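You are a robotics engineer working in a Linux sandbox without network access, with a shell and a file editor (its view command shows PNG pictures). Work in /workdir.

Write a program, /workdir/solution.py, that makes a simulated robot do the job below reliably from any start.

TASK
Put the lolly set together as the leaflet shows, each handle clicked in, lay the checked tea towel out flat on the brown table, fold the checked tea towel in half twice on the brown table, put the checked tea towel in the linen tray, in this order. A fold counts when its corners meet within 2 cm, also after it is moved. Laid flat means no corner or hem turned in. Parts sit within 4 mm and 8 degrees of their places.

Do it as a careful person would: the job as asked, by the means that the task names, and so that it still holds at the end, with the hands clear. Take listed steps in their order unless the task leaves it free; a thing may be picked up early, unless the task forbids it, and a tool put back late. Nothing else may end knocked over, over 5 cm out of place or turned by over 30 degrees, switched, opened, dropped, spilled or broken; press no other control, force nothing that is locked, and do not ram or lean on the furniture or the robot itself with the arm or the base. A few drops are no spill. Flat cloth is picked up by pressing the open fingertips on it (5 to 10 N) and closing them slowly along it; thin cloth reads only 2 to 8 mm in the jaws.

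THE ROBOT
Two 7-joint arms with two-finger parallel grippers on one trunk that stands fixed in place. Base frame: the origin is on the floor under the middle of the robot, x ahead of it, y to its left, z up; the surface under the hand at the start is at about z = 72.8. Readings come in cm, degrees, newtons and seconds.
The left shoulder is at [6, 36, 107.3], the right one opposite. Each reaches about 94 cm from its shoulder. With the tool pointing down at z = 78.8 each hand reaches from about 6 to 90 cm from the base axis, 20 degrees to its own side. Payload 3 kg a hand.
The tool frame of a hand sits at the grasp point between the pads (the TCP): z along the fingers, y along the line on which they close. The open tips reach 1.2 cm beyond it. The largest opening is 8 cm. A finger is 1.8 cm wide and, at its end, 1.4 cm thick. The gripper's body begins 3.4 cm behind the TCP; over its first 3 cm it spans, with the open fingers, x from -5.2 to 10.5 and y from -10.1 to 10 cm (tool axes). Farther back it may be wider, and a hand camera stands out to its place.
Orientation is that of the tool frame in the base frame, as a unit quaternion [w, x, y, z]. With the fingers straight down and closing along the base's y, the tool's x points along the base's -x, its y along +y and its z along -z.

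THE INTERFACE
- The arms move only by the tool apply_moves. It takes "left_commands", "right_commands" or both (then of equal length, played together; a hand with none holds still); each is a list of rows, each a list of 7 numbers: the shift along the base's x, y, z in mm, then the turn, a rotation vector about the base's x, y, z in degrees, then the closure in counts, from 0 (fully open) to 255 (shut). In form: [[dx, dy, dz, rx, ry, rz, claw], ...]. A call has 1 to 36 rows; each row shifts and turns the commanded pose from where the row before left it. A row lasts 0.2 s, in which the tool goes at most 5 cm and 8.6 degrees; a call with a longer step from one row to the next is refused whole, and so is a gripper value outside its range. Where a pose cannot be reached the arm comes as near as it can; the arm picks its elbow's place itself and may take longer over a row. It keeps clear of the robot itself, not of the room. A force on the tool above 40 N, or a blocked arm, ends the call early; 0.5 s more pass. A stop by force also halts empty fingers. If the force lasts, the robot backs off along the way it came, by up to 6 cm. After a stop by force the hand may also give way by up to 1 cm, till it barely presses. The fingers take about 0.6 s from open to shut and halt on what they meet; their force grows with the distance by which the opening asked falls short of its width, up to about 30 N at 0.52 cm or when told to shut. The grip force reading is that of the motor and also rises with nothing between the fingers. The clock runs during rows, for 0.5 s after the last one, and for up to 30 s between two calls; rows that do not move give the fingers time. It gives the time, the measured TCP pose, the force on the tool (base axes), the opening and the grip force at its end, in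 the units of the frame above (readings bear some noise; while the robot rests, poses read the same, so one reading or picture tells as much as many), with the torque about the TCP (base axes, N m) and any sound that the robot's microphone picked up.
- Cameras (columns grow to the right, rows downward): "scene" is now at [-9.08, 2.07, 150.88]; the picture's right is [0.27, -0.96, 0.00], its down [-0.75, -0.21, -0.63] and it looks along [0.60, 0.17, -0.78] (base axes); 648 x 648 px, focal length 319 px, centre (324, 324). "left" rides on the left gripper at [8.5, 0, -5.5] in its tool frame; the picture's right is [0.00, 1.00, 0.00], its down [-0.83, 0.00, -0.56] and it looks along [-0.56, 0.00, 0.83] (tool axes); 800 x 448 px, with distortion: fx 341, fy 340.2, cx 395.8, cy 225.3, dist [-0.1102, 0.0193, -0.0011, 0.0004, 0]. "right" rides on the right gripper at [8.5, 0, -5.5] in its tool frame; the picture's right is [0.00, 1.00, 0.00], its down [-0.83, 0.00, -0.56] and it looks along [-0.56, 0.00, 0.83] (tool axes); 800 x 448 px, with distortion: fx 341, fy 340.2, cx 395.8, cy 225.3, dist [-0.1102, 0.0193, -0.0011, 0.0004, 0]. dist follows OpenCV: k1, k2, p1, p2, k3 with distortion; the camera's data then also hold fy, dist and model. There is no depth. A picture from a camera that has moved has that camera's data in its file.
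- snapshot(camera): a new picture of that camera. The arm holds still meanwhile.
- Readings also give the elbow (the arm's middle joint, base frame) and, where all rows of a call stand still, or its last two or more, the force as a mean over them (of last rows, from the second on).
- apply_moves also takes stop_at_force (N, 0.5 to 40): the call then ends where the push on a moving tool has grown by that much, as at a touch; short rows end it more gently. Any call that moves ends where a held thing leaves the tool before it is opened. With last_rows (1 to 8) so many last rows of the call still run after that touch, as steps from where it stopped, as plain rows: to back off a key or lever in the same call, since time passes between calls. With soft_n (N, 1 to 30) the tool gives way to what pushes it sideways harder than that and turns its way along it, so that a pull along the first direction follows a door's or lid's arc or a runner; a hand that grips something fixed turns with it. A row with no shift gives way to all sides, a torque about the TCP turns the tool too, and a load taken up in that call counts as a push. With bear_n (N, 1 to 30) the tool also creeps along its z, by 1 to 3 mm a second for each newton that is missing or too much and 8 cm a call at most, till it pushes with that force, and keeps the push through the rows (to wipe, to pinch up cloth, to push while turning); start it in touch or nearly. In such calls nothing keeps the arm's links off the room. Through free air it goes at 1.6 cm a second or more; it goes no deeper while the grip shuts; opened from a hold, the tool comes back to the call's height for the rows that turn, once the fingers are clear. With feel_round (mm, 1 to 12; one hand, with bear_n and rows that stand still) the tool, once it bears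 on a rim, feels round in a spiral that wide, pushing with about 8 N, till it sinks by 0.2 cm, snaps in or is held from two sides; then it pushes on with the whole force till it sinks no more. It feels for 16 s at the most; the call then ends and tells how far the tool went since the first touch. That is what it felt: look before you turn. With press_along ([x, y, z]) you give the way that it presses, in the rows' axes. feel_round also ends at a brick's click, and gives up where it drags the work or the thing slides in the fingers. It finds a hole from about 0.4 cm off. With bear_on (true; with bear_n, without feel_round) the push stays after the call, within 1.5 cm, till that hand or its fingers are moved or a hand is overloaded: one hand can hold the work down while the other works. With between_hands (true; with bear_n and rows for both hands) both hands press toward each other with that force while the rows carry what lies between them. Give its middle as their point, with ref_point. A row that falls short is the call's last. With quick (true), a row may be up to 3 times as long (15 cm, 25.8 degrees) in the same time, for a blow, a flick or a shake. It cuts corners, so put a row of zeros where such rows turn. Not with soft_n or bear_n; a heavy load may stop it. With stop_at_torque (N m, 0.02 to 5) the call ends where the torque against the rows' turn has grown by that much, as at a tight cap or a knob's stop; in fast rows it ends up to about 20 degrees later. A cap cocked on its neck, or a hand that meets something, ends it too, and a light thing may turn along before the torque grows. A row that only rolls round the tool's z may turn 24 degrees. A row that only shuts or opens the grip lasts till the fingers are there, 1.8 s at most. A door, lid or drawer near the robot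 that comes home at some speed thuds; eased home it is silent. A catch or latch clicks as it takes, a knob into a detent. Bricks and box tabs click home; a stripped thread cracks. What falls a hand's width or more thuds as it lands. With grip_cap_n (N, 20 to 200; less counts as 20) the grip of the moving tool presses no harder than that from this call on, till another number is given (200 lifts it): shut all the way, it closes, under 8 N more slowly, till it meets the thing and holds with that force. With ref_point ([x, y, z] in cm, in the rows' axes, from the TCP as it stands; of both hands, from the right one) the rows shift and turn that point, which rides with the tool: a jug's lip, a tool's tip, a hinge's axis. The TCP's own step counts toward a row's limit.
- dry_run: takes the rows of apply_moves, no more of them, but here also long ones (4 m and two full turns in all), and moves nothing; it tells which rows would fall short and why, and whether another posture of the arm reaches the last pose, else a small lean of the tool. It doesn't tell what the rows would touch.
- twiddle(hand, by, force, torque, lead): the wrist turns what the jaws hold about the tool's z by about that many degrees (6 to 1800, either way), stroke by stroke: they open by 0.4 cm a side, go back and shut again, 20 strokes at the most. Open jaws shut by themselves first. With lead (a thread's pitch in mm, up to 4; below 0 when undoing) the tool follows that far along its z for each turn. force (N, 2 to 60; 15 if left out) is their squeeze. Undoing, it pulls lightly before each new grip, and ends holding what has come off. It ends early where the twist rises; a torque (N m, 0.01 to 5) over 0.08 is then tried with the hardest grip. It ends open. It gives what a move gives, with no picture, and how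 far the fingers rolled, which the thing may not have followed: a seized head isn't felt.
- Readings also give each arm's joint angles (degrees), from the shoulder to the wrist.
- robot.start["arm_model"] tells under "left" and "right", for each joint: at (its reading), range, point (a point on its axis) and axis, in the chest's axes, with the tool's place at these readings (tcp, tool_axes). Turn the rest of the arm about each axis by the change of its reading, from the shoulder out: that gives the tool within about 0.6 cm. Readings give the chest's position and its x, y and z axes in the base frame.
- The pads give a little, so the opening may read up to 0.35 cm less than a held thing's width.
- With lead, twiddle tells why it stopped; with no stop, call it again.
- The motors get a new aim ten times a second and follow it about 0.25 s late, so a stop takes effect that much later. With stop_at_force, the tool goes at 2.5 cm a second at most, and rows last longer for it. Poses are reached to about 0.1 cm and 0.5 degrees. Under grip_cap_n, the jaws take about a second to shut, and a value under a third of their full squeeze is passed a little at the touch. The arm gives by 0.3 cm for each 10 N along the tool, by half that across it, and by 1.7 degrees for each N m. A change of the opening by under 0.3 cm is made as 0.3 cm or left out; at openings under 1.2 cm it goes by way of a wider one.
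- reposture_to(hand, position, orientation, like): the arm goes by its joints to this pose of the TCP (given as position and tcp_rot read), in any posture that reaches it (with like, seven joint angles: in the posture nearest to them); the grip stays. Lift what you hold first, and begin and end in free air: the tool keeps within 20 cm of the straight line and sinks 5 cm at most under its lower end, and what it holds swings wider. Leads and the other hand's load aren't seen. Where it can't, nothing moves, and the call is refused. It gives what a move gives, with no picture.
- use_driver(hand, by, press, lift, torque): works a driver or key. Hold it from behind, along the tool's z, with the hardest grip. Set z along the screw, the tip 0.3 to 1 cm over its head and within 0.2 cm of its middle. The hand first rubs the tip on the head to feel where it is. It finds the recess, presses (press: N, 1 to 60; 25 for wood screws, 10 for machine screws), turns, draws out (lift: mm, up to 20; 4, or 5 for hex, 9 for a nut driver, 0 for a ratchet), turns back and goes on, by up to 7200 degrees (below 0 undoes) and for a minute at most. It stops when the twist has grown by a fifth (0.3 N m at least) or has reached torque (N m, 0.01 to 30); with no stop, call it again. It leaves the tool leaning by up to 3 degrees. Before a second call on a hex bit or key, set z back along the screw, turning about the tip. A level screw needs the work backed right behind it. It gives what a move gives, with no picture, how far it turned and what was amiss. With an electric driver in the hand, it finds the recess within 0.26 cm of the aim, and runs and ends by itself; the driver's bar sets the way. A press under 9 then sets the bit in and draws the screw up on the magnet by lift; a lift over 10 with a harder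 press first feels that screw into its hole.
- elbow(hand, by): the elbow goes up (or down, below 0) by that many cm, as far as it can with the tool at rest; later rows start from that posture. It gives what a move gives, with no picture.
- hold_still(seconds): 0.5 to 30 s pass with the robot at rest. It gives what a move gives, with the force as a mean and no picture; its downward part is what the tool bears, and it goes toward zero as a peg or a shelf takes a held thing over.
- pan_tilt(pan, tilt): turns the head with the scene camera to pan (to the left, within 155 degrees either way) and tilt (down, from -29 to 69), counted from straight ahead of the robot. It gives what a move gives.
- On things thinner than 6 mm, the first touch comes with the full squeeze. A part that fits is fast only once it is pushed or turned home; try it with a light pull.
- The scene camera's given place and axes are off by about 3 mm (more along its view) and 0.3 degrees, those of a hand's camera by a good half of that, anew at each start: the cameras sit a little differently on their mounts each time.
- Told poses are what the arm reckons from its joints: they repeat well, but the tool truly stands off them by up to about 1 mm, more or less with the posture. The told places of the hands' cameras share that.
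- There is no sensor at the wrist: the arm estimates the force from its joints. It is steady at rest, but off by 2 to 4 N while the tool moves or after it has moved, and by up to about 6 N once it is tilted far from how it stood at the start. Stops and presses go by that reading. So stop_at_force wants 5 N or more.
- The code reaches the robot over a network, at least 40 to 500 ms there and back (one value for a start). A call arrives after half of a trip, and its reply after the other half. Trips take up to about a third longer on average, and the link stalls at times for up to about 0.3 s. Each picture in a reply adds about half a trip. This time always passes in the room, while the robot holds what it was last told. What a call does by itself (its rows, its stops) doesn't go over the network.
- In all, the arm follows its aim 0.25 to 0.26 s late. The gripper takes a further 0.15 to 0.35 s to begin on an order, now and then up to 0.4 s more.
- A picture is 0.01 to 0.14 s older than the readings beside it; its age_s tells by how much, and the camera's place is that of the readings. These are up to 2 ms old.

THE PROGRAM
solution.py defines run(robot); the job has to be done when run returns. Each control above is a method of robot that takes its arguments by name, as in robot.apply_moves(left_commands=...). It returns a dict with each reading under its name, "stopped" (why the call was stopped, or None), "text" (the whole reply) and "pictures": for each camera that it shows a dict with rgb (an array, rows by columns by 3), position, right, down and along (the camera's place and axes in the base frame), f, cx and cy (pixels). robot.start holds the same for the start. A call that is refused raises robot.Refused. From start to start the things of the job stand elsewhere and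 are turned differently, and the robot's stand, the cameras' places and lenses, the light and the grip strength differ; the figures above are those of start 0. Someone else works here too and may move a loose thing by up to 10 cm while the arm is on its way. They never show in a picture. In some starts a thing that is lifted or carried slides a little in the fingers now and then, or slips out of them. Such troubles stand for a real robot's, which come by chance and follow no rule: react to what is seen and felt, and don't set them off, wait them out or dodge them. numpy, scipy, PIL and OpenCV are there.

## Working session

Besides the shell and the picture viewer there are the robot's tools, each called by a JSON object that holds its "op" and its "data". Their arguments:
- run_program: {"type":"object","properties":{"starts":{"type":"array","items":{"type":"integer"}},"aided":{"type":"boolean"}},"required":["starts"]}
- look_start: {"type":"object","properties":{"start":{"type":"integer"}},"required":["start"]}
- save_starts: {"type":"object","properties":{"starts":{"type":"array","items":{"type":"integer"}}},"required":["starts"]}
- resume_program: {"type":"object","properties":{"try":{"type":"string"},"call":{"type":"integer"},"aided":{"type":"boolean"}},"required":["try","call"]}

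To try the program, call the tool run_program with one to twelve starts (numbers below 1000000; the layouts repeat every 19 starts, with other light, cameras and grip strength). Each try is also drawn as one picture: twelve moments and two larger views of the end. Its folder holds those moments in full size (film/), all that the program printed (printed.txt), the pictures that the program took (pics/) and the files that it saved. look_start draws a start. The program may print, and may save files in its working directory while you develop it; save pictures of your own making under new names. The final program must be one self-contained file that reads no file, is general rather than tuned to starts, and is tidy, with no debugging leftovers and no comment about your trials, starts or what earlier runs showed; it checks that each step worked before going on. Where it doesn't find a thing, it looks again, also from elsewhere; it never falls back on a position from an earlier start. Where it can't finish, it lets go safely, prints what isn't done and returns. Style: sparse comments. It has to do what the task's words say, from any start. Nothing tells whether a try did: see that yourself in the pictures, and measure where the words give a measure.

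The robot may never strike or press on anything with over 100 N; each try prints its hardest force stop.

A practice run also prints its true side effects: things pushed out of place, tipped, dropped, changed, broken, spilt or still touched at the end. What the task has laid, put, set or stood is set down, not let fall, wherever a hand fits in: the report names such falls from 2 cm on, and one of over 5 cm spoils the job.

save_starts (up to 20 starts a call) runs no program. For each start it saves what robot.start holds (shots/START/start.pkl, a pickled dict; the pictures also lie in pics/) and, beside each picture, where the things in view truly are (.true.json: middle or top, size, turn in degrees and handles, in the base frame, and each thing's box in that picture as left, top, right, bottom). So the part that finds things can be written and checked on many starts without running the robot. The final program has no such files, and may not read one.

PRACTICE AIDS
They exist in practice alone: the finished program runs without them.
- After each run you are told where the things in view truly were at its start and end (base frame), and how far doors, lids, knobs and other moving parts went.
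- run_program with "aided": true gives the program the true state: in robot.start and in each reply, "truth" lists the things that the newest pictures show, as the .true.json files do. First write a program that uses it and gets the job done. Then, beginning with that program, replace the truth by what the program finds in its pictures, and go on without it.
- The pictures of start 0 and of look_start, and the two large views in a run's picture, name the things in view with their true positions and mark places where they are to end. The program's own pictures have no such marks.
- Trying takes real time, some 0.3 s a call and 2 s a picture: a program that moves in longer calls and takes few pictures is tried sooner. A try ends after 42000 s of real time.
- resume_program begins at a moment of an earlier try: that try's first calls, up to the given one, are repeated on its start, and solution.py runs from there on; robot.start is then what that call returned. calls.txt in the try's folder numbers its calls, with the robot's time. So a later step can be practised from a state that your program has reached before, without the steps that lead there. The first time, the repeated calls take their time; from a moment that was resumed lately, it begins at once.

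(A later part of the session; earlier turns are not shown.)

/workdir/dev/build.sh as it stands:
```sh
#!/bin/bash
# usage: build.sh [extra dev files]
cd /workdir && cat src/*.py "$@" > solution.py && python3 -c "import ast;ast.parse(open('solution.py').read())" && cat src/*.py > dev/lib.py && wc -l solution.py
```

```bash
cd /workdir && cat src/18_room.py src/12_models.py; cat dev/x11.py dev/x14.py dev/x7.py dev/xe.py; cat dev/ll.sh dev/l.sh dev/ctx.py
```

```text
class Room:
    """What stands where, and moves of the arms that keep clear of it."""

    def __init__(self, rig):
        self.rig = rig
        self.table = self.tray = self.leaflet = self.stand = self.block = None
        self.loose, self.seated, self.carried = [], {}, {}
        self.heap, self.felt = np.zeros((0, 3)), False

    @property
    def z(self):
        return TABLE_HEIGHT if self.table is None else self.table.pose[2, 3]

    def things(self, but=None):
        fixed = [self.tray, self.leaflet, self.stand, self.block]
        return [t for t in fixed + self.loose + list(self.seated.values()) if t is not None and t is not but]

    def obstacles(self, but=None):
        return np.vstack([np.zeros((1, 3))] + [t.skin for t in self.things(but)])

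    def hand_room(self, parts, points):
        return min(clearance(parts, points), *(p.lowest - self.z for p in parts))

    def arm_room(self, hand, joints, points):
        balls = self.rig.arms[hand].balls(joints)[0]
        high = points[points[:, 2] > balls[:, 2].min() - ARM_RADIUS - 4]
        return norm(balls[:, None] - high).min(initial=balls[:, 2].min() - self.z) - ARM_RADIUS

    def room_between(self, joints):
        """Distance from each arm to the other arm and hand."""
        balls = {h: self.rig.arms[h].balls(joints[h])[0] for h in HANDS}
        room = norm(balls["left"][:, None] - balls["right"]).min() - 2 * ARM_RADIUS
        for hand in HANDS:
            body = Thing(GRIPPER, self.rig.arms[hand].tool_at(joints[hand]))
            room = min(room, body.distance(balls[OTHER[hand]]).min() - ARM_RADIUS)
        return room

    def solids(self, hand, tool):
        parts = hand_parts(tool, self.rig.asked[hand])
        if hand in self.carried:
            shape, hold = self.carried[hand]
            parts.append(Thing(shape, tool @ inverse(hold)))
        return parts

    def raised(self, pose, level):
        return shifted(pose, max(0.0, self.z + level - pose[2, 3]) * Z)

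    def ways(self, hand, start, goal):
        """Ways from one pose with its joints to another, which rise over what stands between.

        The tool turns as evenly turning joints would turn it. With a part in the hand, the ways that
        keep it low and far from the table's rim come first.
        """
        arm, relief, shares = self.rig.arms[hand], self.relief(), np.linspace(0, 1, 41)
        poses = np.array(arm.path(start[1], goal[1], start[0], goal[0], shares))
        solids = self.solids(hand, np.eye(4))
        cloud = np.unique(skin_of(solids).round(), axis=0) @ poses[:, :3, :3].transpose(0, 2, 1)
        tracks, (a, b), found = [poses[:, :3, 3]], poses[[0, -1], :3, 3], []
        if hand in self.carried:
            for bulge, (early, late) in itertools.product((0, 7, -7, 14, -14, 21, -21), ((0, 1), (0, 0.5), (0.5, 1))):
                s = ramp(shares, early, late)[:, None]
                tracks.append(a + s * (b - a) + bulge * np.sin(np.pi * s) * unit(np.cross(b - a, Z)))
        for track, spare in itertools.product(tracks, (0, 8, 18)):
            points = track[:, None] + cloud
            lift = (self.z + relief(points) - points[..., 2]).max(1) + spare + 1.5 * (hand not in self.carried) * np.sin(np.pi * shares)
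            lift = ndimage.maximum_filter1d(np.maximum(lift, 0), 3)
            track = track + (lift - 50 * np.abs(shares[:, None] - shares)).max(1, keepdims=True) * Z
            load = track + poses[:, :3, :3] @ solids[-1].middle
            risk = load[:, 2] + (0.7 * np.maximum(18 - self.rim_distance(load), 0) if hand in self.carried else 0)
            found.append((risk.max() + risk.mean() + 0.04 * norm(np.diff(load, axis=0)).sum() + 0.1 * spare, track))
        steps = np.clip(np.arange(-4, len(shares) + 4), 0, len(shares) - 1)
        for _, track in sorted(found, key=lambda way: way[0]):
            way = poses[steps]
            way[:, :3, 3] = np.vstack([np.linspace(a, track[0], 5)[:-1], track, np.linspace(track[-1], b, 5)[1:]])
            joints, slack = arm.solve(way, start[1] + shares[steps, None] * (goal[1] - start[1]), 12)
            if slack.min() >= 0:
                yield way, joints

    def mutual_room(self, now, ways):
        room = 3.0
        for k in range(1, len(next(iter(ways.values()))[0]), 2):
            tools, joints = ({h: ways[h][part][k] if h in ways else now[h][part] for h in HANDS} for part in (0, 1))
            room = min(room, self.room_between(joints))
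            if gap(*tools.values())[0] < 40:
                room = clearance(self.solids("left", tools["left"]), skin_of(self.solids("right", tools["right"])), room)
        return room

    def route(self, now, goals):
        """The first ways to the goals on which the arms have room, and that room."""
        points, chosen, least = self.obstacles(), {}, np.inf
        for hand in sorted(goals, key=lambda h: h not in self.carried):
            best = -np.inf, None
            for way in itertools.islice(self.ways(hand, now[hand], goals[hand]), 30):
                rooms = np.array([self.arm_room(hand, joints, points) for joints in way[1]])
                room = min(rooms[:7].min() + max(1.0, 1.5 - rooms[0]), rooms[7:-6].min(), rooms[-6:].min() + 1.0)
                if room > best[0] and len(chosen) + 1 == len(goals):
                    room = min(room, self.mutual_room(now, {**chosen, hand: way}))
                if room > best[0] + 0.2:
                    best = room, way
                if room > 1.2:
                    break
            if best[1] is None:
                return best
            least, chosen[hand] = min(least, best[0]), best[1]
        return least, chosen

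    def travel(self, goals, seeds=None):
        """Takes the hands to their goals, one after the other if need be."""
        rig, best, stops = self.rig, (-np.inf, []), {}
        for hand, goal in goals.items():
            (joints,), (slack,) = rig.arms[hand].solve(goal, (seeds or {}).get(hand))
            if slack < 0:
                raise Failure(f"a goal is out of the {hand} arm's reach")
            if not rig.is_at(hand, goal, 0.2):
                stops[hand] = goal, joints
        homes = {h: (self.home(h), rig.arms[h].solve(self.home(h))[0][0]) for h in stops if h not in self.carried}
        orders = [[stops] if stops else []]
        if len(stops) == 2:
            orders += [[{a: stops[a]}, {b: stops[b]}] for a, b in OTHER.items()]
            orders += [[{b: homes[b]}, {a: stops[a]}, {b: stops[b]}] for a, b in OTHER.items() if b in homes]
        elif homes:
            orders.append([homes, stops])
        for posture, order in itertools.product((rig.joints, lambda h: rig.arms[h].solve(rig.pose(h))[0][0]), orders):
            now, legs, room = {h: (rig.pose(h), posture(h)) for h in HANDS}, [], np.inf
            for leg in order:
                free, ways = self.route(now, leg)
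                now, legs, room = {**now, **leg}, legs + [ways], min(room, free)
            if room > best[0] + 0.3:
                best = room, legs
            if room > 1.0:
                break
        log("travel", list(goals), round(best[0], 1), [list(w) for w in best[1]]) if best[0] < 1.2 or len(best[1]) > 1 else 0  #D
        if best[0] < 0.3:
            raise Failure("there is no clear way for the arms")
        for ways in best[1]:
            [log("    high", h, *(round(f([self.solids(h, t)[-1].middle[2] - self.z for t in ways[h][0]]), 1) for f in (np.mean, np.max))) for h in ways if h in self.carried]  #D
            self.check(rig.swing(ways, 2.5 if set(ways) & set(self.carried) else 4.6), {h: way[0][-1] for h, way in ways.items()})

    def go(self, goals, **options):
        if not all(self.rig.is_at(h, goal, 0.05) for h, goal in goals.items()):
            stopped = self.rig.move_both(goals, **options)
            if not stopped and not all(self.rig.is_at(h, goal, 0.3) for h, goal in goals.items()):
                stopped = self.rig.move_both(goals)
            self.check(stopped, goals)

    def check(self, stopped, goals):
        if stopped:
            raise Failure(f"a move was stopped: {stopped}")
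        if not all(self.rig.is_at(h, goal, 0.6) for h, goal in goals.items()):
            log(self.rig.state["text"])  #D
            raise Failure("a hand did not get to its goal")

    def home(self, hand):
        return down([42, 50 * SIDE[hand], self.z + 48], 0, 20)

    def park(self, hands=HANDS):
        self.travel({h: self.home(h) for h in hands})

    def vantage(self, hand, target, distance, yaw, lean=-12):
        """The reachable pose nearest to the wished one from which a hand's camera looks at the target."""
        poses, costs = [], []
        for turn, tilt, scale in itertools.product((0, 20, -20, 45, -45), (0, 12, -12, 24, -24, 40), (1, 0.8, 1.2)):
            tool = down((0, 0, 0), yaw + turn, lean + tilt)
            camera = tool @ self.rig.mounts[hand]
            poses.append(shifted(tool, target - scale * distance * camera[:3, 2] - camera[:3, 3]))
            costs.append(abs(turn) + abs(tilt) + 60 * abs(scale - 1))
        joints, slack = self.rig.arms[hand].solve(poses)
        points = self.obstacles()
        for k in np.argsort(costs + 2 * np.maximum(22 - slack, 0)):
            if slack[k] > 3 and min(self.hand_room(hand_parts(poses[k], OPEN), points),
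                                    self.arm_room(hand, joints[k], points),
                                    self.room_between({hand: joints[k], OTHER[hand]: self.rig.joints(OTHER[hand])})) > 2.5:
                return poses[k]
        return None

    def look_at(self, hand, target, distance, yaws, lean=-12):
        pictures = []
        for yaw in yaws:
            pose = self.vantage(hand, target, distance, yaw, lean)
            if pose is not None:
                self.travel({hand: pose})
                pictures.append(self.rig.look(hand))
        return pictures

    def ease(self, hand, wished, joints, lean=0.0):
        """The pose, with its joints, that keeps the fingertips at the wished place and turns the tool as little as it must."""
        arm, point = self.rig.arms[hand], wished[:3, 3]
        hinge = np.cross(point - arm.shoulder, Z)
        turns = np.array(list(itertools.product((0, 12, 25, 40, 55, 70, -15, -30, -45), (0, 25, -25, 55, -55, 95, -95, 140, -140))))
        poses = [backed(frame(point, rot(hinge, tilt) @ rot(Z, spin) @ wished[:3, :3]), TIP) for tilt, spin in turns]
        poses = [shifted(p, max(0.0, point[2] - min(f.lowest for f in fingers(p, 1.0))) * Z) for p in poses]
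        found, slack = arm.solve(poses, joints)
        costs = np.abs(turns - [lean, 0]) @ [1, 1.2] + 2 * np.maximum(16 - slack, 0) + np.maximum(np.abs(found - joints).max(1) - 110, 0)
        points = self.obstacles()
        for k in np.argsort(costs):
            if slack[k] > 3 and min(clearance(hand_parts(poses[k], 1.0), points), self.arm_room(hand, found[k], points)) > 0.3:
                return poses[k], found[k]
        raise Failure(f"a place is out of the {hand} arm's reach")

    def hidden(self, picture):
        """Pixels in which the robot or a thing hides the table."""
        rig, things = self.rig, hiders(picture, self.things(self.tray))
        arms = np.zeros((picture.height, picture.width), np.uint8)
        for hand in set(HANDS) - {picture.camera}:
            things += hand_parts(rig.pose(hand), rig.opening(hand))
            for ball in rig.arms[hand].balls(rig.joints(hand))[0]:
                Thing(BALL, frame(ball)).draw(picture, arms)
        return shadow(picture, things, 3) | (arms > 0)

    def towel_site(self, but=()):
        """The best place for the open towel, its long side across, and the room round it."""
        sites = np.array([frame((x, y, 0), rot(Z, turn)) for turn, x, y in
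                          itertools.product(range(-9, 10, 3), np.arange(19, 27, 0.5), range(-8, 22))])
        corners = np.array([apply(site, CORNERS) for site in sites])
        points = apply(inverse(self.table.pose), np.vstack([t.skin for t in self.things() if t not in but]))
        points = points[points[:, 2] < 2]
        free = np.array([(np.abs(apply(inverse(site), points)) - CORNERS[0])[:, :2].max(1).min() for site in sites])
        reach = np.max([self.rig.arms[h].span(apply(self.table.pose, corners[:, k])) for k, h in enumerate(HANDS)], 0)
        lacks = np.maximum([5 - free, 4.5 - corners[..., 0].min(1), (reach - 82) / 2], 0)
        k = np.argmin((lacks ** 2).sum(0) + 0.1 * reach)
        return self.table.pose @ sites[k], free[k]

    def calibrate_cameras(self):
        pictures = {h: [] for h in HANDS}
        for width in (5.0, 1.5):
            self.rig.grip(HANDS, width)
            for hand in HANDS:
                pictures[hand].append(self.rig.look(hand))
        for hand in HANDS:
            error, share = calibrate_mount(pictures[hand])
            log("mount", error[:3, 3], share)  #D
            if share > 0.4:
                self.rig.mount_errors[hand] = error

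    def find_furniture(self):
        for pan, tilt in ((0, 45), (15, 40), (-15, 50)):
            self.rig.turn_head(pan, tilt)
            picture = self.rig.look("scene")
            self.table = self.table or find_table(picture, self.z)
            if self.table:
                self.tray = self.tray or find_tray(picture, self.table)
                self.leaflet = self.leaflet or find_leaflet(picture, self.table)
                self.heap = find_heap(picture, self.table)
            if self.tray and self.leaflet:
                return
        if self.table is None:
            raise Failure("the table was not found")

    def feel_table(self, pictures):
        """Finds the table's height by a touch where the pictures show it bare."""
        plan, rig = Plan(self.table.pose, (0, 48), (-63, 10), 0.5), self.rig
        bare = np.max([plan.lay(p, colour_map(p, "brown")) for p in pictures], 0) > 0.5
        bare &= np.max([plan.lay(p, colour_map(p, c)) for p in pictures for c in ("orange", "green", "blue")], 0) < 0.5
        taken = plan.points[morph(~bare, cv2.MORPH_OPEN, 1)]
        spots, rim, free = self.free_spots((40, 68), (-60, 10))
        free = np.min([free, cKDTree(taken).query(spots)[0], 2 * rim], 0)
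        tools = [down(spots[k] + TIP * Z, yaw) for k in np.argsort(-free)[:12] for yaw in (0, 30, -30, 60, -60, 90)]
        points, rig.asked["right"] = np.vstack([self.obstacles(), taken + 6 * Z]), 1.5
        touch = max((tool for tool, slack in zip(tools, rig.arms["right"].solve([shifted(t, 16 * Z) for t in tools])[1])
                     if slack > 8), key=lambda tool: clearance(hand_parts(tool, 1.5), points), default=tools[0])
        self.travel({"right": shifted(touch, 16 * Z)})
        rig.move("right", shifted(touch, 2.5 * Z), speed=0.5, stop_at_force=8)
        if not rig.probe("right", shifted(touch, -2.5 * Z), 0.2, 6) or not rig.is_at("right", touch, 2.4):
            raise Failure("the table is not where it was seen")
        rise, self.felt = (rig.place("right")[2] - touch[2, 3]) * Z, True
        for thing in [self.table] + self.things():
            thing.pose = shifted(thing.pose, rise)
        self.go({"right": shifted(touch, 16 * Z)})

    def rim_distance(self, points):
        local = apply(inverse(self.table.pose), points)
        return np.min([local[:, 0], 70 - local[:, 0], 64 - np.abs(local[:, 1])], 0)

    def free_spots(self, xs, ys):
        """Places on the table and the distance of each from its rim and from the nearest thing."""
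        spots = Plan(frame(self.z * Z), xs, ys, 2.0).points.reshape(-1, 3)
        taken = cKDTree(np.vstack([self.obstacles(), self.heap])[:, :2])
        return spots, self.rim_distance(spots), taken.query(spots[:, :2])[0]

    def relief(self):
        """A function that tells how high over the table a hand has to keep at given points."""
        plan = Plan(frame(), (0, 140), (-130, 130), 1.0)
        heights = np.full(plan.points.shape[:2], 2.0, np.float32)
        points = np.vstack([self.obstacles() + 2 * Z, self.heap + 1.5 * Z])
        columns, rows = np.clip(plan.cells(points).round().astype(int), 0, (139, 259)).T
        np.maximum.at(heights, (rows, columns), points[:, 2] - self.z)
        heights = cv2.dilate(heights, disc(2))
        return lambda places: sample(heights, plan.cells(places), cv2.INTER_NEAREST)


def rounded(wx, wy, cut, *heights):
    return Hull([(i * (wx / 2 - a), j * (wy / 2 - cut + a), z)
                 for i in (-1, 1) for j in (-1, 1) for a in (0, cut) for z in heights])


# The parts have z up as they sit in the finished set, and x across their thin side.
MOULD = Shape("mould", "pale",
              [taper((0, 1.4, 3.1), (1.6, 2.0, 4.0), (6.4, 2.0, 4.0)), taper((6.4, 2.7, 4.7), (7.2, 2.7, 4.7))],
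              [rot(Y, 180), rot(Y, 86), rot(X, 86), np.eye(3)])
HANDLE = Shape("handle", "orange",
               [taper((0, 0.28, 0.5), (0.4, 0.28, 1.0), (4.4, 0.28, 1.0)),
                taper((4.38, 1.15, 3.1), (4.68, 1.45, 3.4), (5.1, 1.45, 3.4)),
                taper((5.1, 2.66, 4.64), (5.38, 2.66, 4.64)), rounded(0.86, 2.18, 0.18, 5.38, 8.5)],
               [rot(Y, 106), rot(Y, 77), rot(X, 111), rot(X, 68)])
FUNNEL = Shape("funnel", "green",
               [turned((0, 0.78), (0.4, 1.1), (2.5, 1.1)), turned((2.45, 1.65), (4.42, 4.32), (5.4, 4.32))],
               [rot(Y, 180), rot(Y, 69), rot(Y, 90)])
STAND = Shape("stand", "blue", [box((-8.2, -3.6, 0), (8.2, 3.6, 4.2)), box((-1.4, 3.6, 0), (1.4, 6.8, 4.2))], grain=0.9)
BLOCK = Shape("block", "wood", [taper((0, 16.4, 5.2), (3.0, 16.4, 5.2))], grain=0.9)
TRAY = Shape("tray", "wood", [rounded(31.0, 23.0, 1.0, 0, 3.5)], grain=1.5)
TRAY_WALLS = Shape("tray", "wood", [box((s * 14.9, -11.5, 0), (s * 15.5, 11.5, 3.5)) for s in (-1, 1)]
                   + [box((-15.5, s * 10.9, 0), (15.5, s * 11.5, 3.5)) for s in (-1, 1)], grain=1.0)
LEAFLET = Shape("leaflet", "pale", [taper((0, 19.3, 42.0), (26.5, 0.3, 42.0))], grain=2.0)
TABLE = Shape("table", "brown", [box((0, -64, -3), (70, 64, 0))], grain=30.0)
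LONG, SHORT = 52.0, 35.0
DIAGONAL = float(np.hypot(LONG, SHORT))
CORNERS = np.array([(1, 1, 0), (1, -1, 0), (-1, -1, 0), (-1, 1, 0)]) * [SHORT / 2, LONG / 2, 0]
SHEET = Shape("towel", "cloth", [taper((0, SHORT, LONG), (2, SHORT, LONG))], grain=2.0)
TABLE_HEIGHT = 72.8
TRAY_FLOOR = 0.6
JAW_ROOM = 0.7

SEATS = ([(MOULD, frame((x, 0, 0.8))) for x in (-5.6, 0, 5.6)]
         + [(HANDLE, frame((x, 0, 2.95))) for x in (-5.6, 0, 5.6)]
         + [(FUNNEL, frame((0, 5.4, 1.65)))])
DEPTHS = {MOULD: 3.4, HANDLE: 5.05, FUNNEL: 2.55}

PAD = Shape("pad", "black", [Hull([(s * x, y, z) for s in (-1, 1) for y in (0.0, 1.02)
                                   for x, z in ((0.8, -0.56), (0.8, 0.95), (0.7, 1.14), (0.52, 1.22))])])
FINGER = Shape("finger", "pale",
               [box((-0.88, 0, -0.58), (0.88, 1.42, TIP)),
                Hull([(s * x, y, z) for s in (-1, 1) for x, y, z in (
                    (0.9, 0.9, -0.5), (0.9, 1.6, -0.5), (1.05, 2.65, -2.5), (1.05, 1.5, -4.0), (1.05, 2.65, -4.0))])])
GRIPPER = Shape("gripper", "pale",
                [taper((-3.4, 3.9, 20.0), (-5.0, 4.2, 20.5), (-10.0, 4.8, 20.2)),
                 box((-5.2, -1.8, -7.6), (-2.0, 1.8, -4.5)),
                 Hull([(x, y, z) for y in (-1.1, 1.1) for x, z in ((7.6, -6.1), (9.35, -4.9), (10.6, -6.7), (8.8, -7.9))]),
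                 Hull([(x, y, z + dz) for y in (-0.5, 0.5) for dz in (-0.6, 0.6) for x, z in ((2, -8.8), (8.5, -6.7))]),
                 rounded(9.2, 9.2, 2.7, -10.0, -28.0)], grain=1.0)
BALL = Shape("ball", "pale", [turned(*((ARM_RADIUS * np.sin(a), 2.1 * ARM_RADIUS * np.cos(a)) for a in (-1.2, -0.4, 0.4, 1.2)))],
             grain=9.0)


def fingers(tool, opening, shape=FINGER):
    return [Thing(shape, tool @ frame(R=rot(Z, turn)) @ frame(opening / 2 * Y)) for turn in (0, 180)]


def hand_parts(tool, opening):
    return fingers(tool, opening) + [Thing(GRIPPER, tool)]


def clearance(parts, points, enough=3.0):
    """Distance between solids and a cloud of points, up to `enough`."""
    for part in parts:
        local = apply(inverse(part.pose), points)
        for hull in part.shape.hulls:
            reach = max(enough, 0.0)
            near = ((local > hull.corners.min(0) - reach) & (local < hull.corners.max(0) + reach)).all(1)
            if near.any():
                enough = min(enough, float(hull.distance(local[near]).min()))
    return enough


def skin_of(things):
    return np.vstack([t.skin for t in things])


def experiment(room,rig):
    S=Folding(room); c=errs(S,'flat'); m=c.mean(0); P=dict(width=6.5,depth=(1.6,1.6)); P.update(PAR); log(P)
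    c=midfold(S,[m,m+25.6*S.way(0,1)],S.way(1,0),S.at(4,1),17.5,**P)
def experiment(room,rig):
    S=Folding(room); c=errs(S,'flat'); m=c.mean(0); l=S.way(0,1); f=S.way(1,0); width=8.0
    def lens(tag):
        rig.look('right'); t=[t for t in rig.robot.truth if t["name"]=="checked tea towel"]
        if not t: rig.look('scene'); t=[t for t in rig.robot.truth if t["name"]=="checked tea towel"]
        w=apply(inverse(S.site),t[0]['own_corners'])
        log(tag,'inner %.2f outer %.2f | far %.2f near %.2f | lat %.2f %.2f'%(w[0,0]-w[1,0],w[3,0]-w[2,0],w[0,0]-w[3,0],w[2,0]-w[1,0],w[3,1]-w[0,1],w[2,1]-w[1,1]),[rig.opening(h) for h in HANDS],round(S.tips('right')[2]-room.z,2))
    spots={'right':m+PAR['depth']*l,'left':m+24*l}
    cost,tools,joints=plan_two(S,spots,width); rig.asked.update(left=width,right=width)
    room.travel({h:shifted(tools[h],5*Z) for h in HANDS},joints); lens('hover')
    def press():
        rig.move_both({h:shifted(tools[h],1.3*Z) for h in HANDS},speed=0.6,settle=0)
        for h in HANDS: rig.probe(h,shifted(tools[h],-0.6*Z),0.16,6)
        lens('pressed')
    press()
    for goal in PAR['stops']:
        if goal=='again':
            rig.move_both({h:shifted(tools[h],1.6*Z) for h in HANDS}); rig.grip(HANDS,8.0,wait=2); lens('opened'); press(); continue
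        rows={h:[] for h in HANDS}; w0=rig.asked['left']
        for w in [w0]+list(np.linspace(w0,goal,int(abs(w0-goal)/0.5)+1)[1:])+[goal]*2:
            for h in HANDS: rig.asked[h]=w; rows[h].append(rig.row(h))
        st=rig.send(rows,bear_n=5,press_along=[0,0,-1]); lens(f'to {goal} {(st or "")[:50]}')
    for h in HANDS: S.held[h]=0.0
    midfold(S,None,f,S.at(4,1),17.5,PAR.get('w',8.0),None,pinch=False,rim=True,release=False)
def experiment(room,rig):
    S=Spreading(room); log('site',S.site[:3,3],room.towel_site()[1])
    S.spread()

class Edge(Towel):
    def rim(self, ahead, left, height=0.0, pitch=0.0):
        return self.table_front @ frame((ahead, left, height), rot(Y, pitch))

    @property
    def table_front(self):
        return self.room.table.pose

    def slide(self, presses, way):
        """Presses the fingertips on the towel and takes it along through a list of poses, the first being where it lies."""
        room, rig = self.room, self.rig
        room.travel({h: shifted(tool, 5 * Z) for h, tool in presses.items()})
        for hand, tool in presses.items():
            rig.move(hand, shifted(tool, 1.0 * Z), speed=0.5, settle=0, stop_at_force=7)
            rig.probe(hand, shifted(tool, -0.6 * Z), 0.16, 6)
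            log("press", hand, rig.place(hand) - tool[:3, 3], rig.force(hand))
        stopped = rig.move_both({h: [pose @ inverse(way[0]) @ rig.pose(h) for pose in way[1:]] for h in presses}, speed=1.0, turn=4.0, smooth=2, bear_n=4, press_along=[0, 0, -1])
        log("slid", stopped, *[rig.force(h) for h in presses], extra(rig))
        room.go({h: shifted(rig.pose(h), 8 * Z) for h in presses}, speed=2.0)

    def hold(self, hand, half, phi=65, depth=1.6):
        return aim((depth, SIDE[hand] * (half - 1.8), 0), heading(-SIDE[hand] * phi), heading(-SIDE[hand] * (phi + 90)))

    def hem_move(self, *hems, **options):
        stopped = self.rig.move_both({h: [hem @ self.holds[h] for hem in hems] for h in HANDS}, **options)
        self.room.check(stopped, {h: hems[-1] @ self.holds[h] for h in HANDS})

    def feel_rim(self, left):
        room, rig = self.room, self.rig
        tools = {h: self.rim(-4, left + 13 * SIDE[h]) @ down((0, 0, -0.2)) for h in HANDS}
        rig.asked.update(left=1.5, right=1.5)
        room.travel({h: shifted(tool, 8 * Z) for h, tool in tools.items()})
        room.go(tools, speed=1.5)
        ahead = self.rim(0, 0)[:3, 0]
        for hand, tool in tools.items():
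            if not rig.probe(hand, shifted(tool, 6 * ahead), 0.25, 6):
                raise Failure("rim")
        spots = [at_height(rig.place(h), room.z) + 0.8 * ahead for h in HANDS]
        log("rim", apply(inverse(room.table.pose), spots))
        room.go(tools)
        room.go({h: shifted(tool, 8 * Z) for h, tool in tools.items()})
        R = rot(Z, bearing(spots[0] - spots[1]) - 90)
        room.table.pose = frame(spots[0] + R[:, 1] * ((room.table.pose[:3, 3] - spots[0]) @ R[:, 1]), R)
        log("table", room.table.pose[:3, 3], bearing(R[:, 0]))
#!/bin/bash
# ll.sh n [pattern]: logs of the last n tries
cd /workdir; date +%T; for r in $(ls runs | tail -$1); do echo "== $r"; grep -E "${2:-.}" runs/$r/log.txt | grep -v "stops so far" | cut -c1-${3:-200}; done
#!/bin/bash
# log and montage of the latest try
cd /workdir; r=$(ls runs | tail -1); date +%T; cut -c1-${2:-230} runs/$r/log.txt | grep -v "stops so far"; cd dev; python3 hm.py 5 $r:${1:-2}:99
# usage: ctx.py RUNGLOB...  -> writes /tmp/ctx.py with restore(robot); context chosen by the scene camera's focal length
from tools import *
def plain(x):
    if isinstance(x,np.ndarray): return ('nd',x.shape,np.round(x,6).ravel().tolist())
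    if isinstance(x,dict): return {k:plain(v) for k,v in x.items()}
    if isinstance(x,(list,tuple)): return type(x)(plain(v) for v in x)
    if isinstance(x,np.generic): return x.item()
    return x
C={}
for r in sys.argv[1:]:
    fs=glob.glob(rundir(r)+'/pics/*_scene.json'); j=json.load(open(fs[0])); k=json.load(open(glob.glob(rundir(r)+'/pics/*_left.json')[0]))
    C[(j['f'],k['f'],k['cx'])]=plain(load_room(r).d)
print(list(C))
open('/tmp/ctx.py','w').write(f'''
CTX={C!r}
def restore(robot):
    def un(x):
        if isinstance(x,tuple) and len(x)==3 and x[0]=='nd': return np.array(x[2]).reshape(x[1])
        if isinstance(x,dict): return {{k:un(v) for k,v in x.items()}}
        if isinstance(x,(list,tuple)): return type(x)(un(v) for v in x)
        return x
    robot=Spy(robot); a,b=(robot.snapshot(camera=c)["pictures"][c] for c in ("scene","left"))
    d=un(CTX[min(CTX,key=lambda k:norm(np.subtract(k,(a['f'],b['f'],b['cx']))))])
    rig=Rig.__new__(Rig); rig.robot=robot; rig.arms={{h:Arm(d['start'],h) for h in HANDS}}
    rig.mounts,rig.mount_errors=d['mounts'],d['errors']; rig.rest()
    rig.asked={{h:0.0 if rig.state[h+'_finger_force']>10 else rig.opening(h) for h in HANDS}}
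    SH={{s.name:s for s in (MOULD,HANDLE,FUNNEL,STAND,BLOCK,TRAY,LEAFLET,TABLE)}}
    room=Room(rig); t=lambda x:None if x is None else Thing(SH[x[0]],x[1])
    for k in ("table","tray","leaflet","stand","block"): setattr(room,k,t(d[k]))
    room.loose=[t(x) for x in d['loose']]; room.seated={{k:t(x) for k,x in d['seated'].items()}}; room.heap=d['heap']; room.felt=True
    robot.start=d['start']; dump(room,'room0.pkl')
    return room
''')
```

```bash
cd /workdir/dev && cat fake.py m15.py m14.py par.sh m16.py ed.py; ls
```

```text
from tools import *
import lib
class FakeRobot:
    class Refused(Exception): pass
    def __init__(s,st):
        s.start=pickle.load(open(f'/workdir/shots/{st}/start.pkl','rb')); s.arms={h:Arm(s.start,h) for h in HANDS}
        s.q={h:np.array(s.start[h+'_joint angles']) for h in HANDS}; s.T={h:read_pose(s.start,h) for h in HANDS}; s.w={h:8 for h in HANDS}; s.t=0; s.floor={h:0 for h in HANDS}; s.rep=0
    def snapshot(s,camera): return s.start
    def reply(s):
        r=dict(stopped=None,text='',clock=s.t); lib.CALLS[1]=s.t
        for h in HANDS:
            x,y,z,w=Rotation.from_matrix(s.T[h][:3,:3]).as_quat()
            r.update({h+'_position':s.T[h][:3,3],h+'_tcp_rot':[w,x,y,z],h+'_gripper_width':max(s.w[h],s.floor[h]),h+'_wrist_force':[0,0,0],h+'_finger_force':20,h+'_joint angles':s.q[h]})
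        return r
    def apply_moves(s,**k):
        for h in HANDS:
            for r in k.get(h+'_commands',[]):
                n=len(k[h+'_commands'])
                s.T[h]=frame(s.T[h][:3,3]+np.array(r[:3])/10,cv2.Rodrigues(np.radians(r[3:6]))[0]@s.T[h][:3,:3]); s.w[h]=8*(1-r[6]/255)
                q,sl=s.arms[h].solve(s.T[h],s.q[h],rounds=8); s.q[h]=q[0]
        s.t+=.2*n+.8; return s.reply()
    def reposture_to(s,hand,position,orientation,like):
        s.q[hand]=np.array(like); s.t+=3; s.rep+=1; return s.reply()
    def hold_still(s,seconds): return s.reply()
def fake_room(st):
    rig=Rig(FakeRobot(st)); room=load_room(f'01[45]_start{st}',rig); room.park(); return room
from fake import *
lib.LOGFILE[0]=open('/dev/null','w')
lib.tell=lib.true=lambda *a:None
class O:
    def __init__(s,*a): pass
    def corner_like(s,tip,inward,w): return Corner(tip,inward,90)
    def span(s,c,d): return c.tip+d*c.inward,5
lib.Outline=O
Rig.probe=lambda *a:True
for st in map(int,sys.argv[1:]):
    room=fake_room(st); room.loose=[]; room.stand=None; rig=room.rig; rig.robot.floor={h:.2 for h in HANDS}
    S=Folding(room); out=[]
    ease=room.ease
    def e2(hand,w,j,*a):
        p,q=ease(hand,w,j,*a); d=gap(p,w)[1]
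        if d>1: out.append(f'{hand[0]}{d:.0f}')
        return p,q
    room.ease=e2; pinch=S.pinch; carry=S.carry
    def p2(h,*a):
        pinch(h,*a); out.append(f'P{h[0]}{S.held[h]:.0f}/{angle_between(rig.pose(h)[:3,2],-Z):.0f}/{room.room_between({x:rig.joints(x) for x in HANDS}):.0f}')
    def c2(*a,**k):
        carry(*a,**k); out.append(f'<{room.room_between({x:rig.joints(x) for x in HANDS}):.0f}>')
    S.pinch=p2; S.carry=c2
    try:
        sh=S.fold(S.site,SHORT,LONG); room.park(); out.append('|| ')
        S.fold(sh,LONG/2,SHORT)
    except Failure as e: out.append('FAIL '+str(e))
    print(st,S.site[:2,3].round(),' '.join(out))
from fake import *
lib.LOGFILE[0]=open('/dev/null','w')
lib.tell=lambda *a:None
class O:
    def __init__(s,*a): raise KeyError
lib.Outline=O
for st in map(int,sys.argv[1:]):
    room=fake_room(st); room.loose=[]; room.stand=None; rig=room.rig; rig.robot.floor={h:.2 for h in HANDS}
    S=Spreading(room); out=[]
    ease=room.ease
    def e2(hand,w,j,*a):
        p,q=ease(hand,w,j,*a); d=gap(p,w)[1]
        if d>1: out.append(f'{hand[0]}{d:.0f}')
        return p,q
    room.ease=e2; S.hanging_length=lambda h:57
    def tr(name,f):
        out.append('|'+name)
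        try: f()
        except KeyError: pass
        except Failure as e: out.append('FAIL '+str(e))
    def pin(h,spot,ridge):
        c,t,q=S.pinch_plan(h,spot,ridge,6)
        if t is None: raise Failure('pinch')
        room.travel({h:shifted(t,5*Z)},{h:q}); S.held[h]=180.*(t[:3,0]@ridge>0); out.append(f'c{c:.1f}/{S.held[h]:.0f}')
    tr('any',lambda:pin('left',S.at(0,5),S.way(0,-1)))
    for h in HANDS:
        tr('low',lambda:S.take_lowest(h)); tr('p',lambda:pin(OTHER[h],at_height(rig.place(h),room.z)-28*S.way(0,SIDE[h]),S.way(0,SIDE[h])))
    tr('str',S.stretch); tr('show',S.show_flap)
    top=HANDS[st%2]
    tr('top',lambda:(S.release([top]),pin(top,S.at(S.edge+29,S.centre/2+10.5*SIDE[top]),S.way(-1,0))))
    tr('lay',S.lay_down)
    print(st,'%.1f %.0f'%(S.edge,S.centre),' '.join(out))
#!/bin/bash
export OMP_NUM_THREADS=1; cd /workdir/dev
timeout 550 python3 $1 0 1 2 3 4 5 6 7 8 9 > /tmp/o1 2>&1 &
timeout 550 python3 $1 10 11 12 13 14 15 16 17 18 > /tmp/o2 2>&1; wait; cat /tmp/o1 /tmp/o2 | cut -c1-260
from fake import *
lib.LOGFILE[0]=open('/dev/null','w')
tiles=[]
for st in range(19):
    rig=Rig(FakeRobot(st)); room=load_room(f'01[45]_start{st}',rig); room.loose=[]
    S=Towel(room); im=np.full((260,360,3),255,np.uint8)
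    px=lambda p: np.column_stack([180-2*p[:,1],255-2*p[:,0]]).round().astype(np.int32)
    def poly(t,c):
        if t is not None: cv2.polylines(im,[cv2.convexHull(px(apply(t.pose,t.shape.corners)))],True,c,1,cv2.LINE_AA)
    poly(room.table,(0,0,0)); poly(room.tray,(0,140,255)); poly(room.leaflet,(150,150,150)); poly(room.block,(0,80,120)); poly(room.stand,(255,0,0)); poly(Thing(SHEET,S.site),(0,160,0))
    for h,c in (('left',(255,0,255)),('right',(0,0,255))): cv2.circle(im,tuple(map(int,px(rig.arms[h].shoulder[None])[0])),2*82,c,1)
    cv2.putText(im,str(st),(5,20),0,0.7,(0,0,0),2); tiles.append(im)
tiles.append(tiles[0]*0)
cv2.imwrite('a.png',np.vstack([np.hstack(tiles[i:i+5]) for i in range(0,20,5)]))
def sub(f,a,b,n=1):
    f='/workdir/src/'+f
    import glob; f=glob.glob(f+'*')[0]
    s=open(f).read(); assert s.count(a)>=1,(f,a); assert n!=1 or s.count(a)==1,('many',f,a)
    open(f,'w').write(s.replace(a,b))
def between(f,a,b,new):
    import glob; f=glob.glob('/workdir/src/'+f+'*')[0]
    s=open(f).read(); i=s.index(a); j=s.index(b,i+1) if b else len(s)
    open(f,'w').write(s[:i]+new+s[j:])
a.png
b.png
build.sh
bx.sh
col.pkl
ctx.py
e.py
ed.py
fake.py
hm.py
l.sh
lay.pkl
lib.py
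ll.sh
m1.py
m10.py
m11.py
m12.py
m13.py
m14.py
m15.py
m16.py
m17.py
m18.py
m2.py
m3.py
m4.py
m5.py
m6.py
m7.py
m8.py
m9.py
mont.py
par.sh
tools.py
v.py
w1.py
w2.py
w3.py
w4.py
x1.py
x10.py
x11.py
x12.py
x13.py
x14.py
x2.py
x3.py
x4.py
x5.py
x6.py
x7.py
x8.py
x9.py
xe.py
xm.py
xt.py
z.py
zh.sh
zz.sh
```

```bash
cd /workdir/dev && ./build.sh && OMP_NUM_THREADS=1 timeout 500 python3 m16.py; cat tools.py | head -50; grep -h -A12 '"checked tea towel"' ../shots/3/pics/*scene.true.json | head -5 | cut -c1-600
```

```text
2335 solution.py
from lib import *
import json,glob,pickle,time,sys,os
np.set_printoptions(precision=2,suppress=True,linewidth=220)
def load(f):
    d=json.load(open(f[:-4]+'.json')); d['rgb']=cv2.imread(f)[...,::-1]
    cam=os.path.basename(f)[:-4].split('_')[1]
    p=Picture(d,cam)
    if cam!='scene':
        p.tool=p.told@inverse(aim([8.53,0,-5.56],[-.561,0,.828],[0,1,0]))
    return p
class View:
    def __init__(s,pic,box=None,k=1):
        s.pic=pic; s.k=k; x,y,w,h=box or (0,0,pic.width,pic.height); s.o=np.array([x,y])
        M=np.array([[k,0,(-x+.5)*k-.5],[0,k,(-y+.5)*k-.5]],float)
        s.im=cv2.warpAffine(pic.rgb[...,::-1].copy(),M,(int(w*k),int(h*k)),flags=cv2.INTER_CUBIC)
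    def px(s,uv): return (np.asarray(uv)-s.o+.5)*s.k-.5
    def line(s,a,b,c=(0,255,0)):
        P=np.linspace(a,b,8)
        if (s.pic.depth(P)<1).any(): return
        cv2.polylines(s.im,[(s.px(s.pic.project(P))*16).astype('i4')],False,c,1,cv2.LINE_AA,4)
    def dots(s,uv,c=(0,255,0),r=1):
        for p in s.px(np.reshape(uv,(-1,2))): cv2.circle(s.im,tuple(int(v) for v in np.round(p)),r,c,-1)
    def box(s,T,lo,hi,c=(0,255,0)):
        C=np.array(list(itertools.product(*zip(lo,hi))),float)
        for i in range(8):
            for j in (1,2,4):
                if not i&j: s.line(apply(T,C[i]),apply(T,C[i|j]),c)
def around(pic,P,w,h,k):
    u,v=pic.project(P); return View(pic,(int(u-w/2),int(v-h/2),w,h),k)
def tile(ims,cols,out='/workdir/dev/a.png'):
    h=max(i.shape[0] for i in ims); w=max(i.shape[1] for i in ims)
    rows=-(-len(ims)//cols); M=np.zeros((rows*h,cols*w,3),'u1')
    for k,i in enumerate(ims): M[k//cols*h:k//cols*h+i.shape[0],k%cols*w:k%cols*w+i.shape[1]]=i if i.ndim==3 else i[...,None]
    cv2.imwrite(out,M)
def shot(s,cam):
    d=pickle.load(open(f'/workdir/shots/{s}/start.pkl','rb'))
    if cam=='scene': return Picture(d['pictures'][cam],cam)
    p=Picture(d['pictures'][cam],cam); p.tool=read_pose(d,cam); p.opening=d[cam+'_gripper_width']; return p
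def show_fit(v,thing,others=(),reach=3):
    p=v.pic
    l,px,n,c=match_outline(thing,p,reach,others)
    v.dots(px,(0,0,255)); v.dots(p.project(apply(thing.pose,thing.outline(p,2)[0])),(0,255,0),0)
    return v
def pic(d):
    p=Picture.__new__(Picture); p.__dict__.update(d); return p
def survey(run):
    d=pickle.load(open(f'/workdir/runs/{run}/survey.pkl','rb'))
    d['scene']=pic(d['scene']); d['views']=[pic(x) for x in d['views']]; d['cal']={h:[pic(x) for x in v] for h,v in d['cal'].items()}; return d
def outl(v,things,c=(0,255,0)):
    for t in things:
{"time_s": 0.0, "things": [{"name": "lolly stand", "centre": [63.0, -27.6, 74.4], "size": [16.4, 10.4, 4.2], "yaw": -85.0, "tilt": 0, "foot_top_z": [72.3, 76.5], "box": [400, 283, 450, 311]}, {"name": "filling funnel", "centre": [51.0, -14.8, 75.0], "size": [4.4, 4.4, 5.4], "yaw": -75.0, "tilt": 180, "foot_top_z": [72.3, 77.7], "box": [383, 312, 396, 327]}, {"name": "lolly mould", "centre": [49.4, -27.3, 75.9], "size": [2.7, 4.7, 7.2], "yaw": -84.0, "tilt": 180, "foot_top_z": [72.3, 79.5], "box": [419, 313, 433, 335]}, {"name": "lolly mould", "centre": [51.5, -33.3, 75.9], "size": [2.7, 4.7, 7
```

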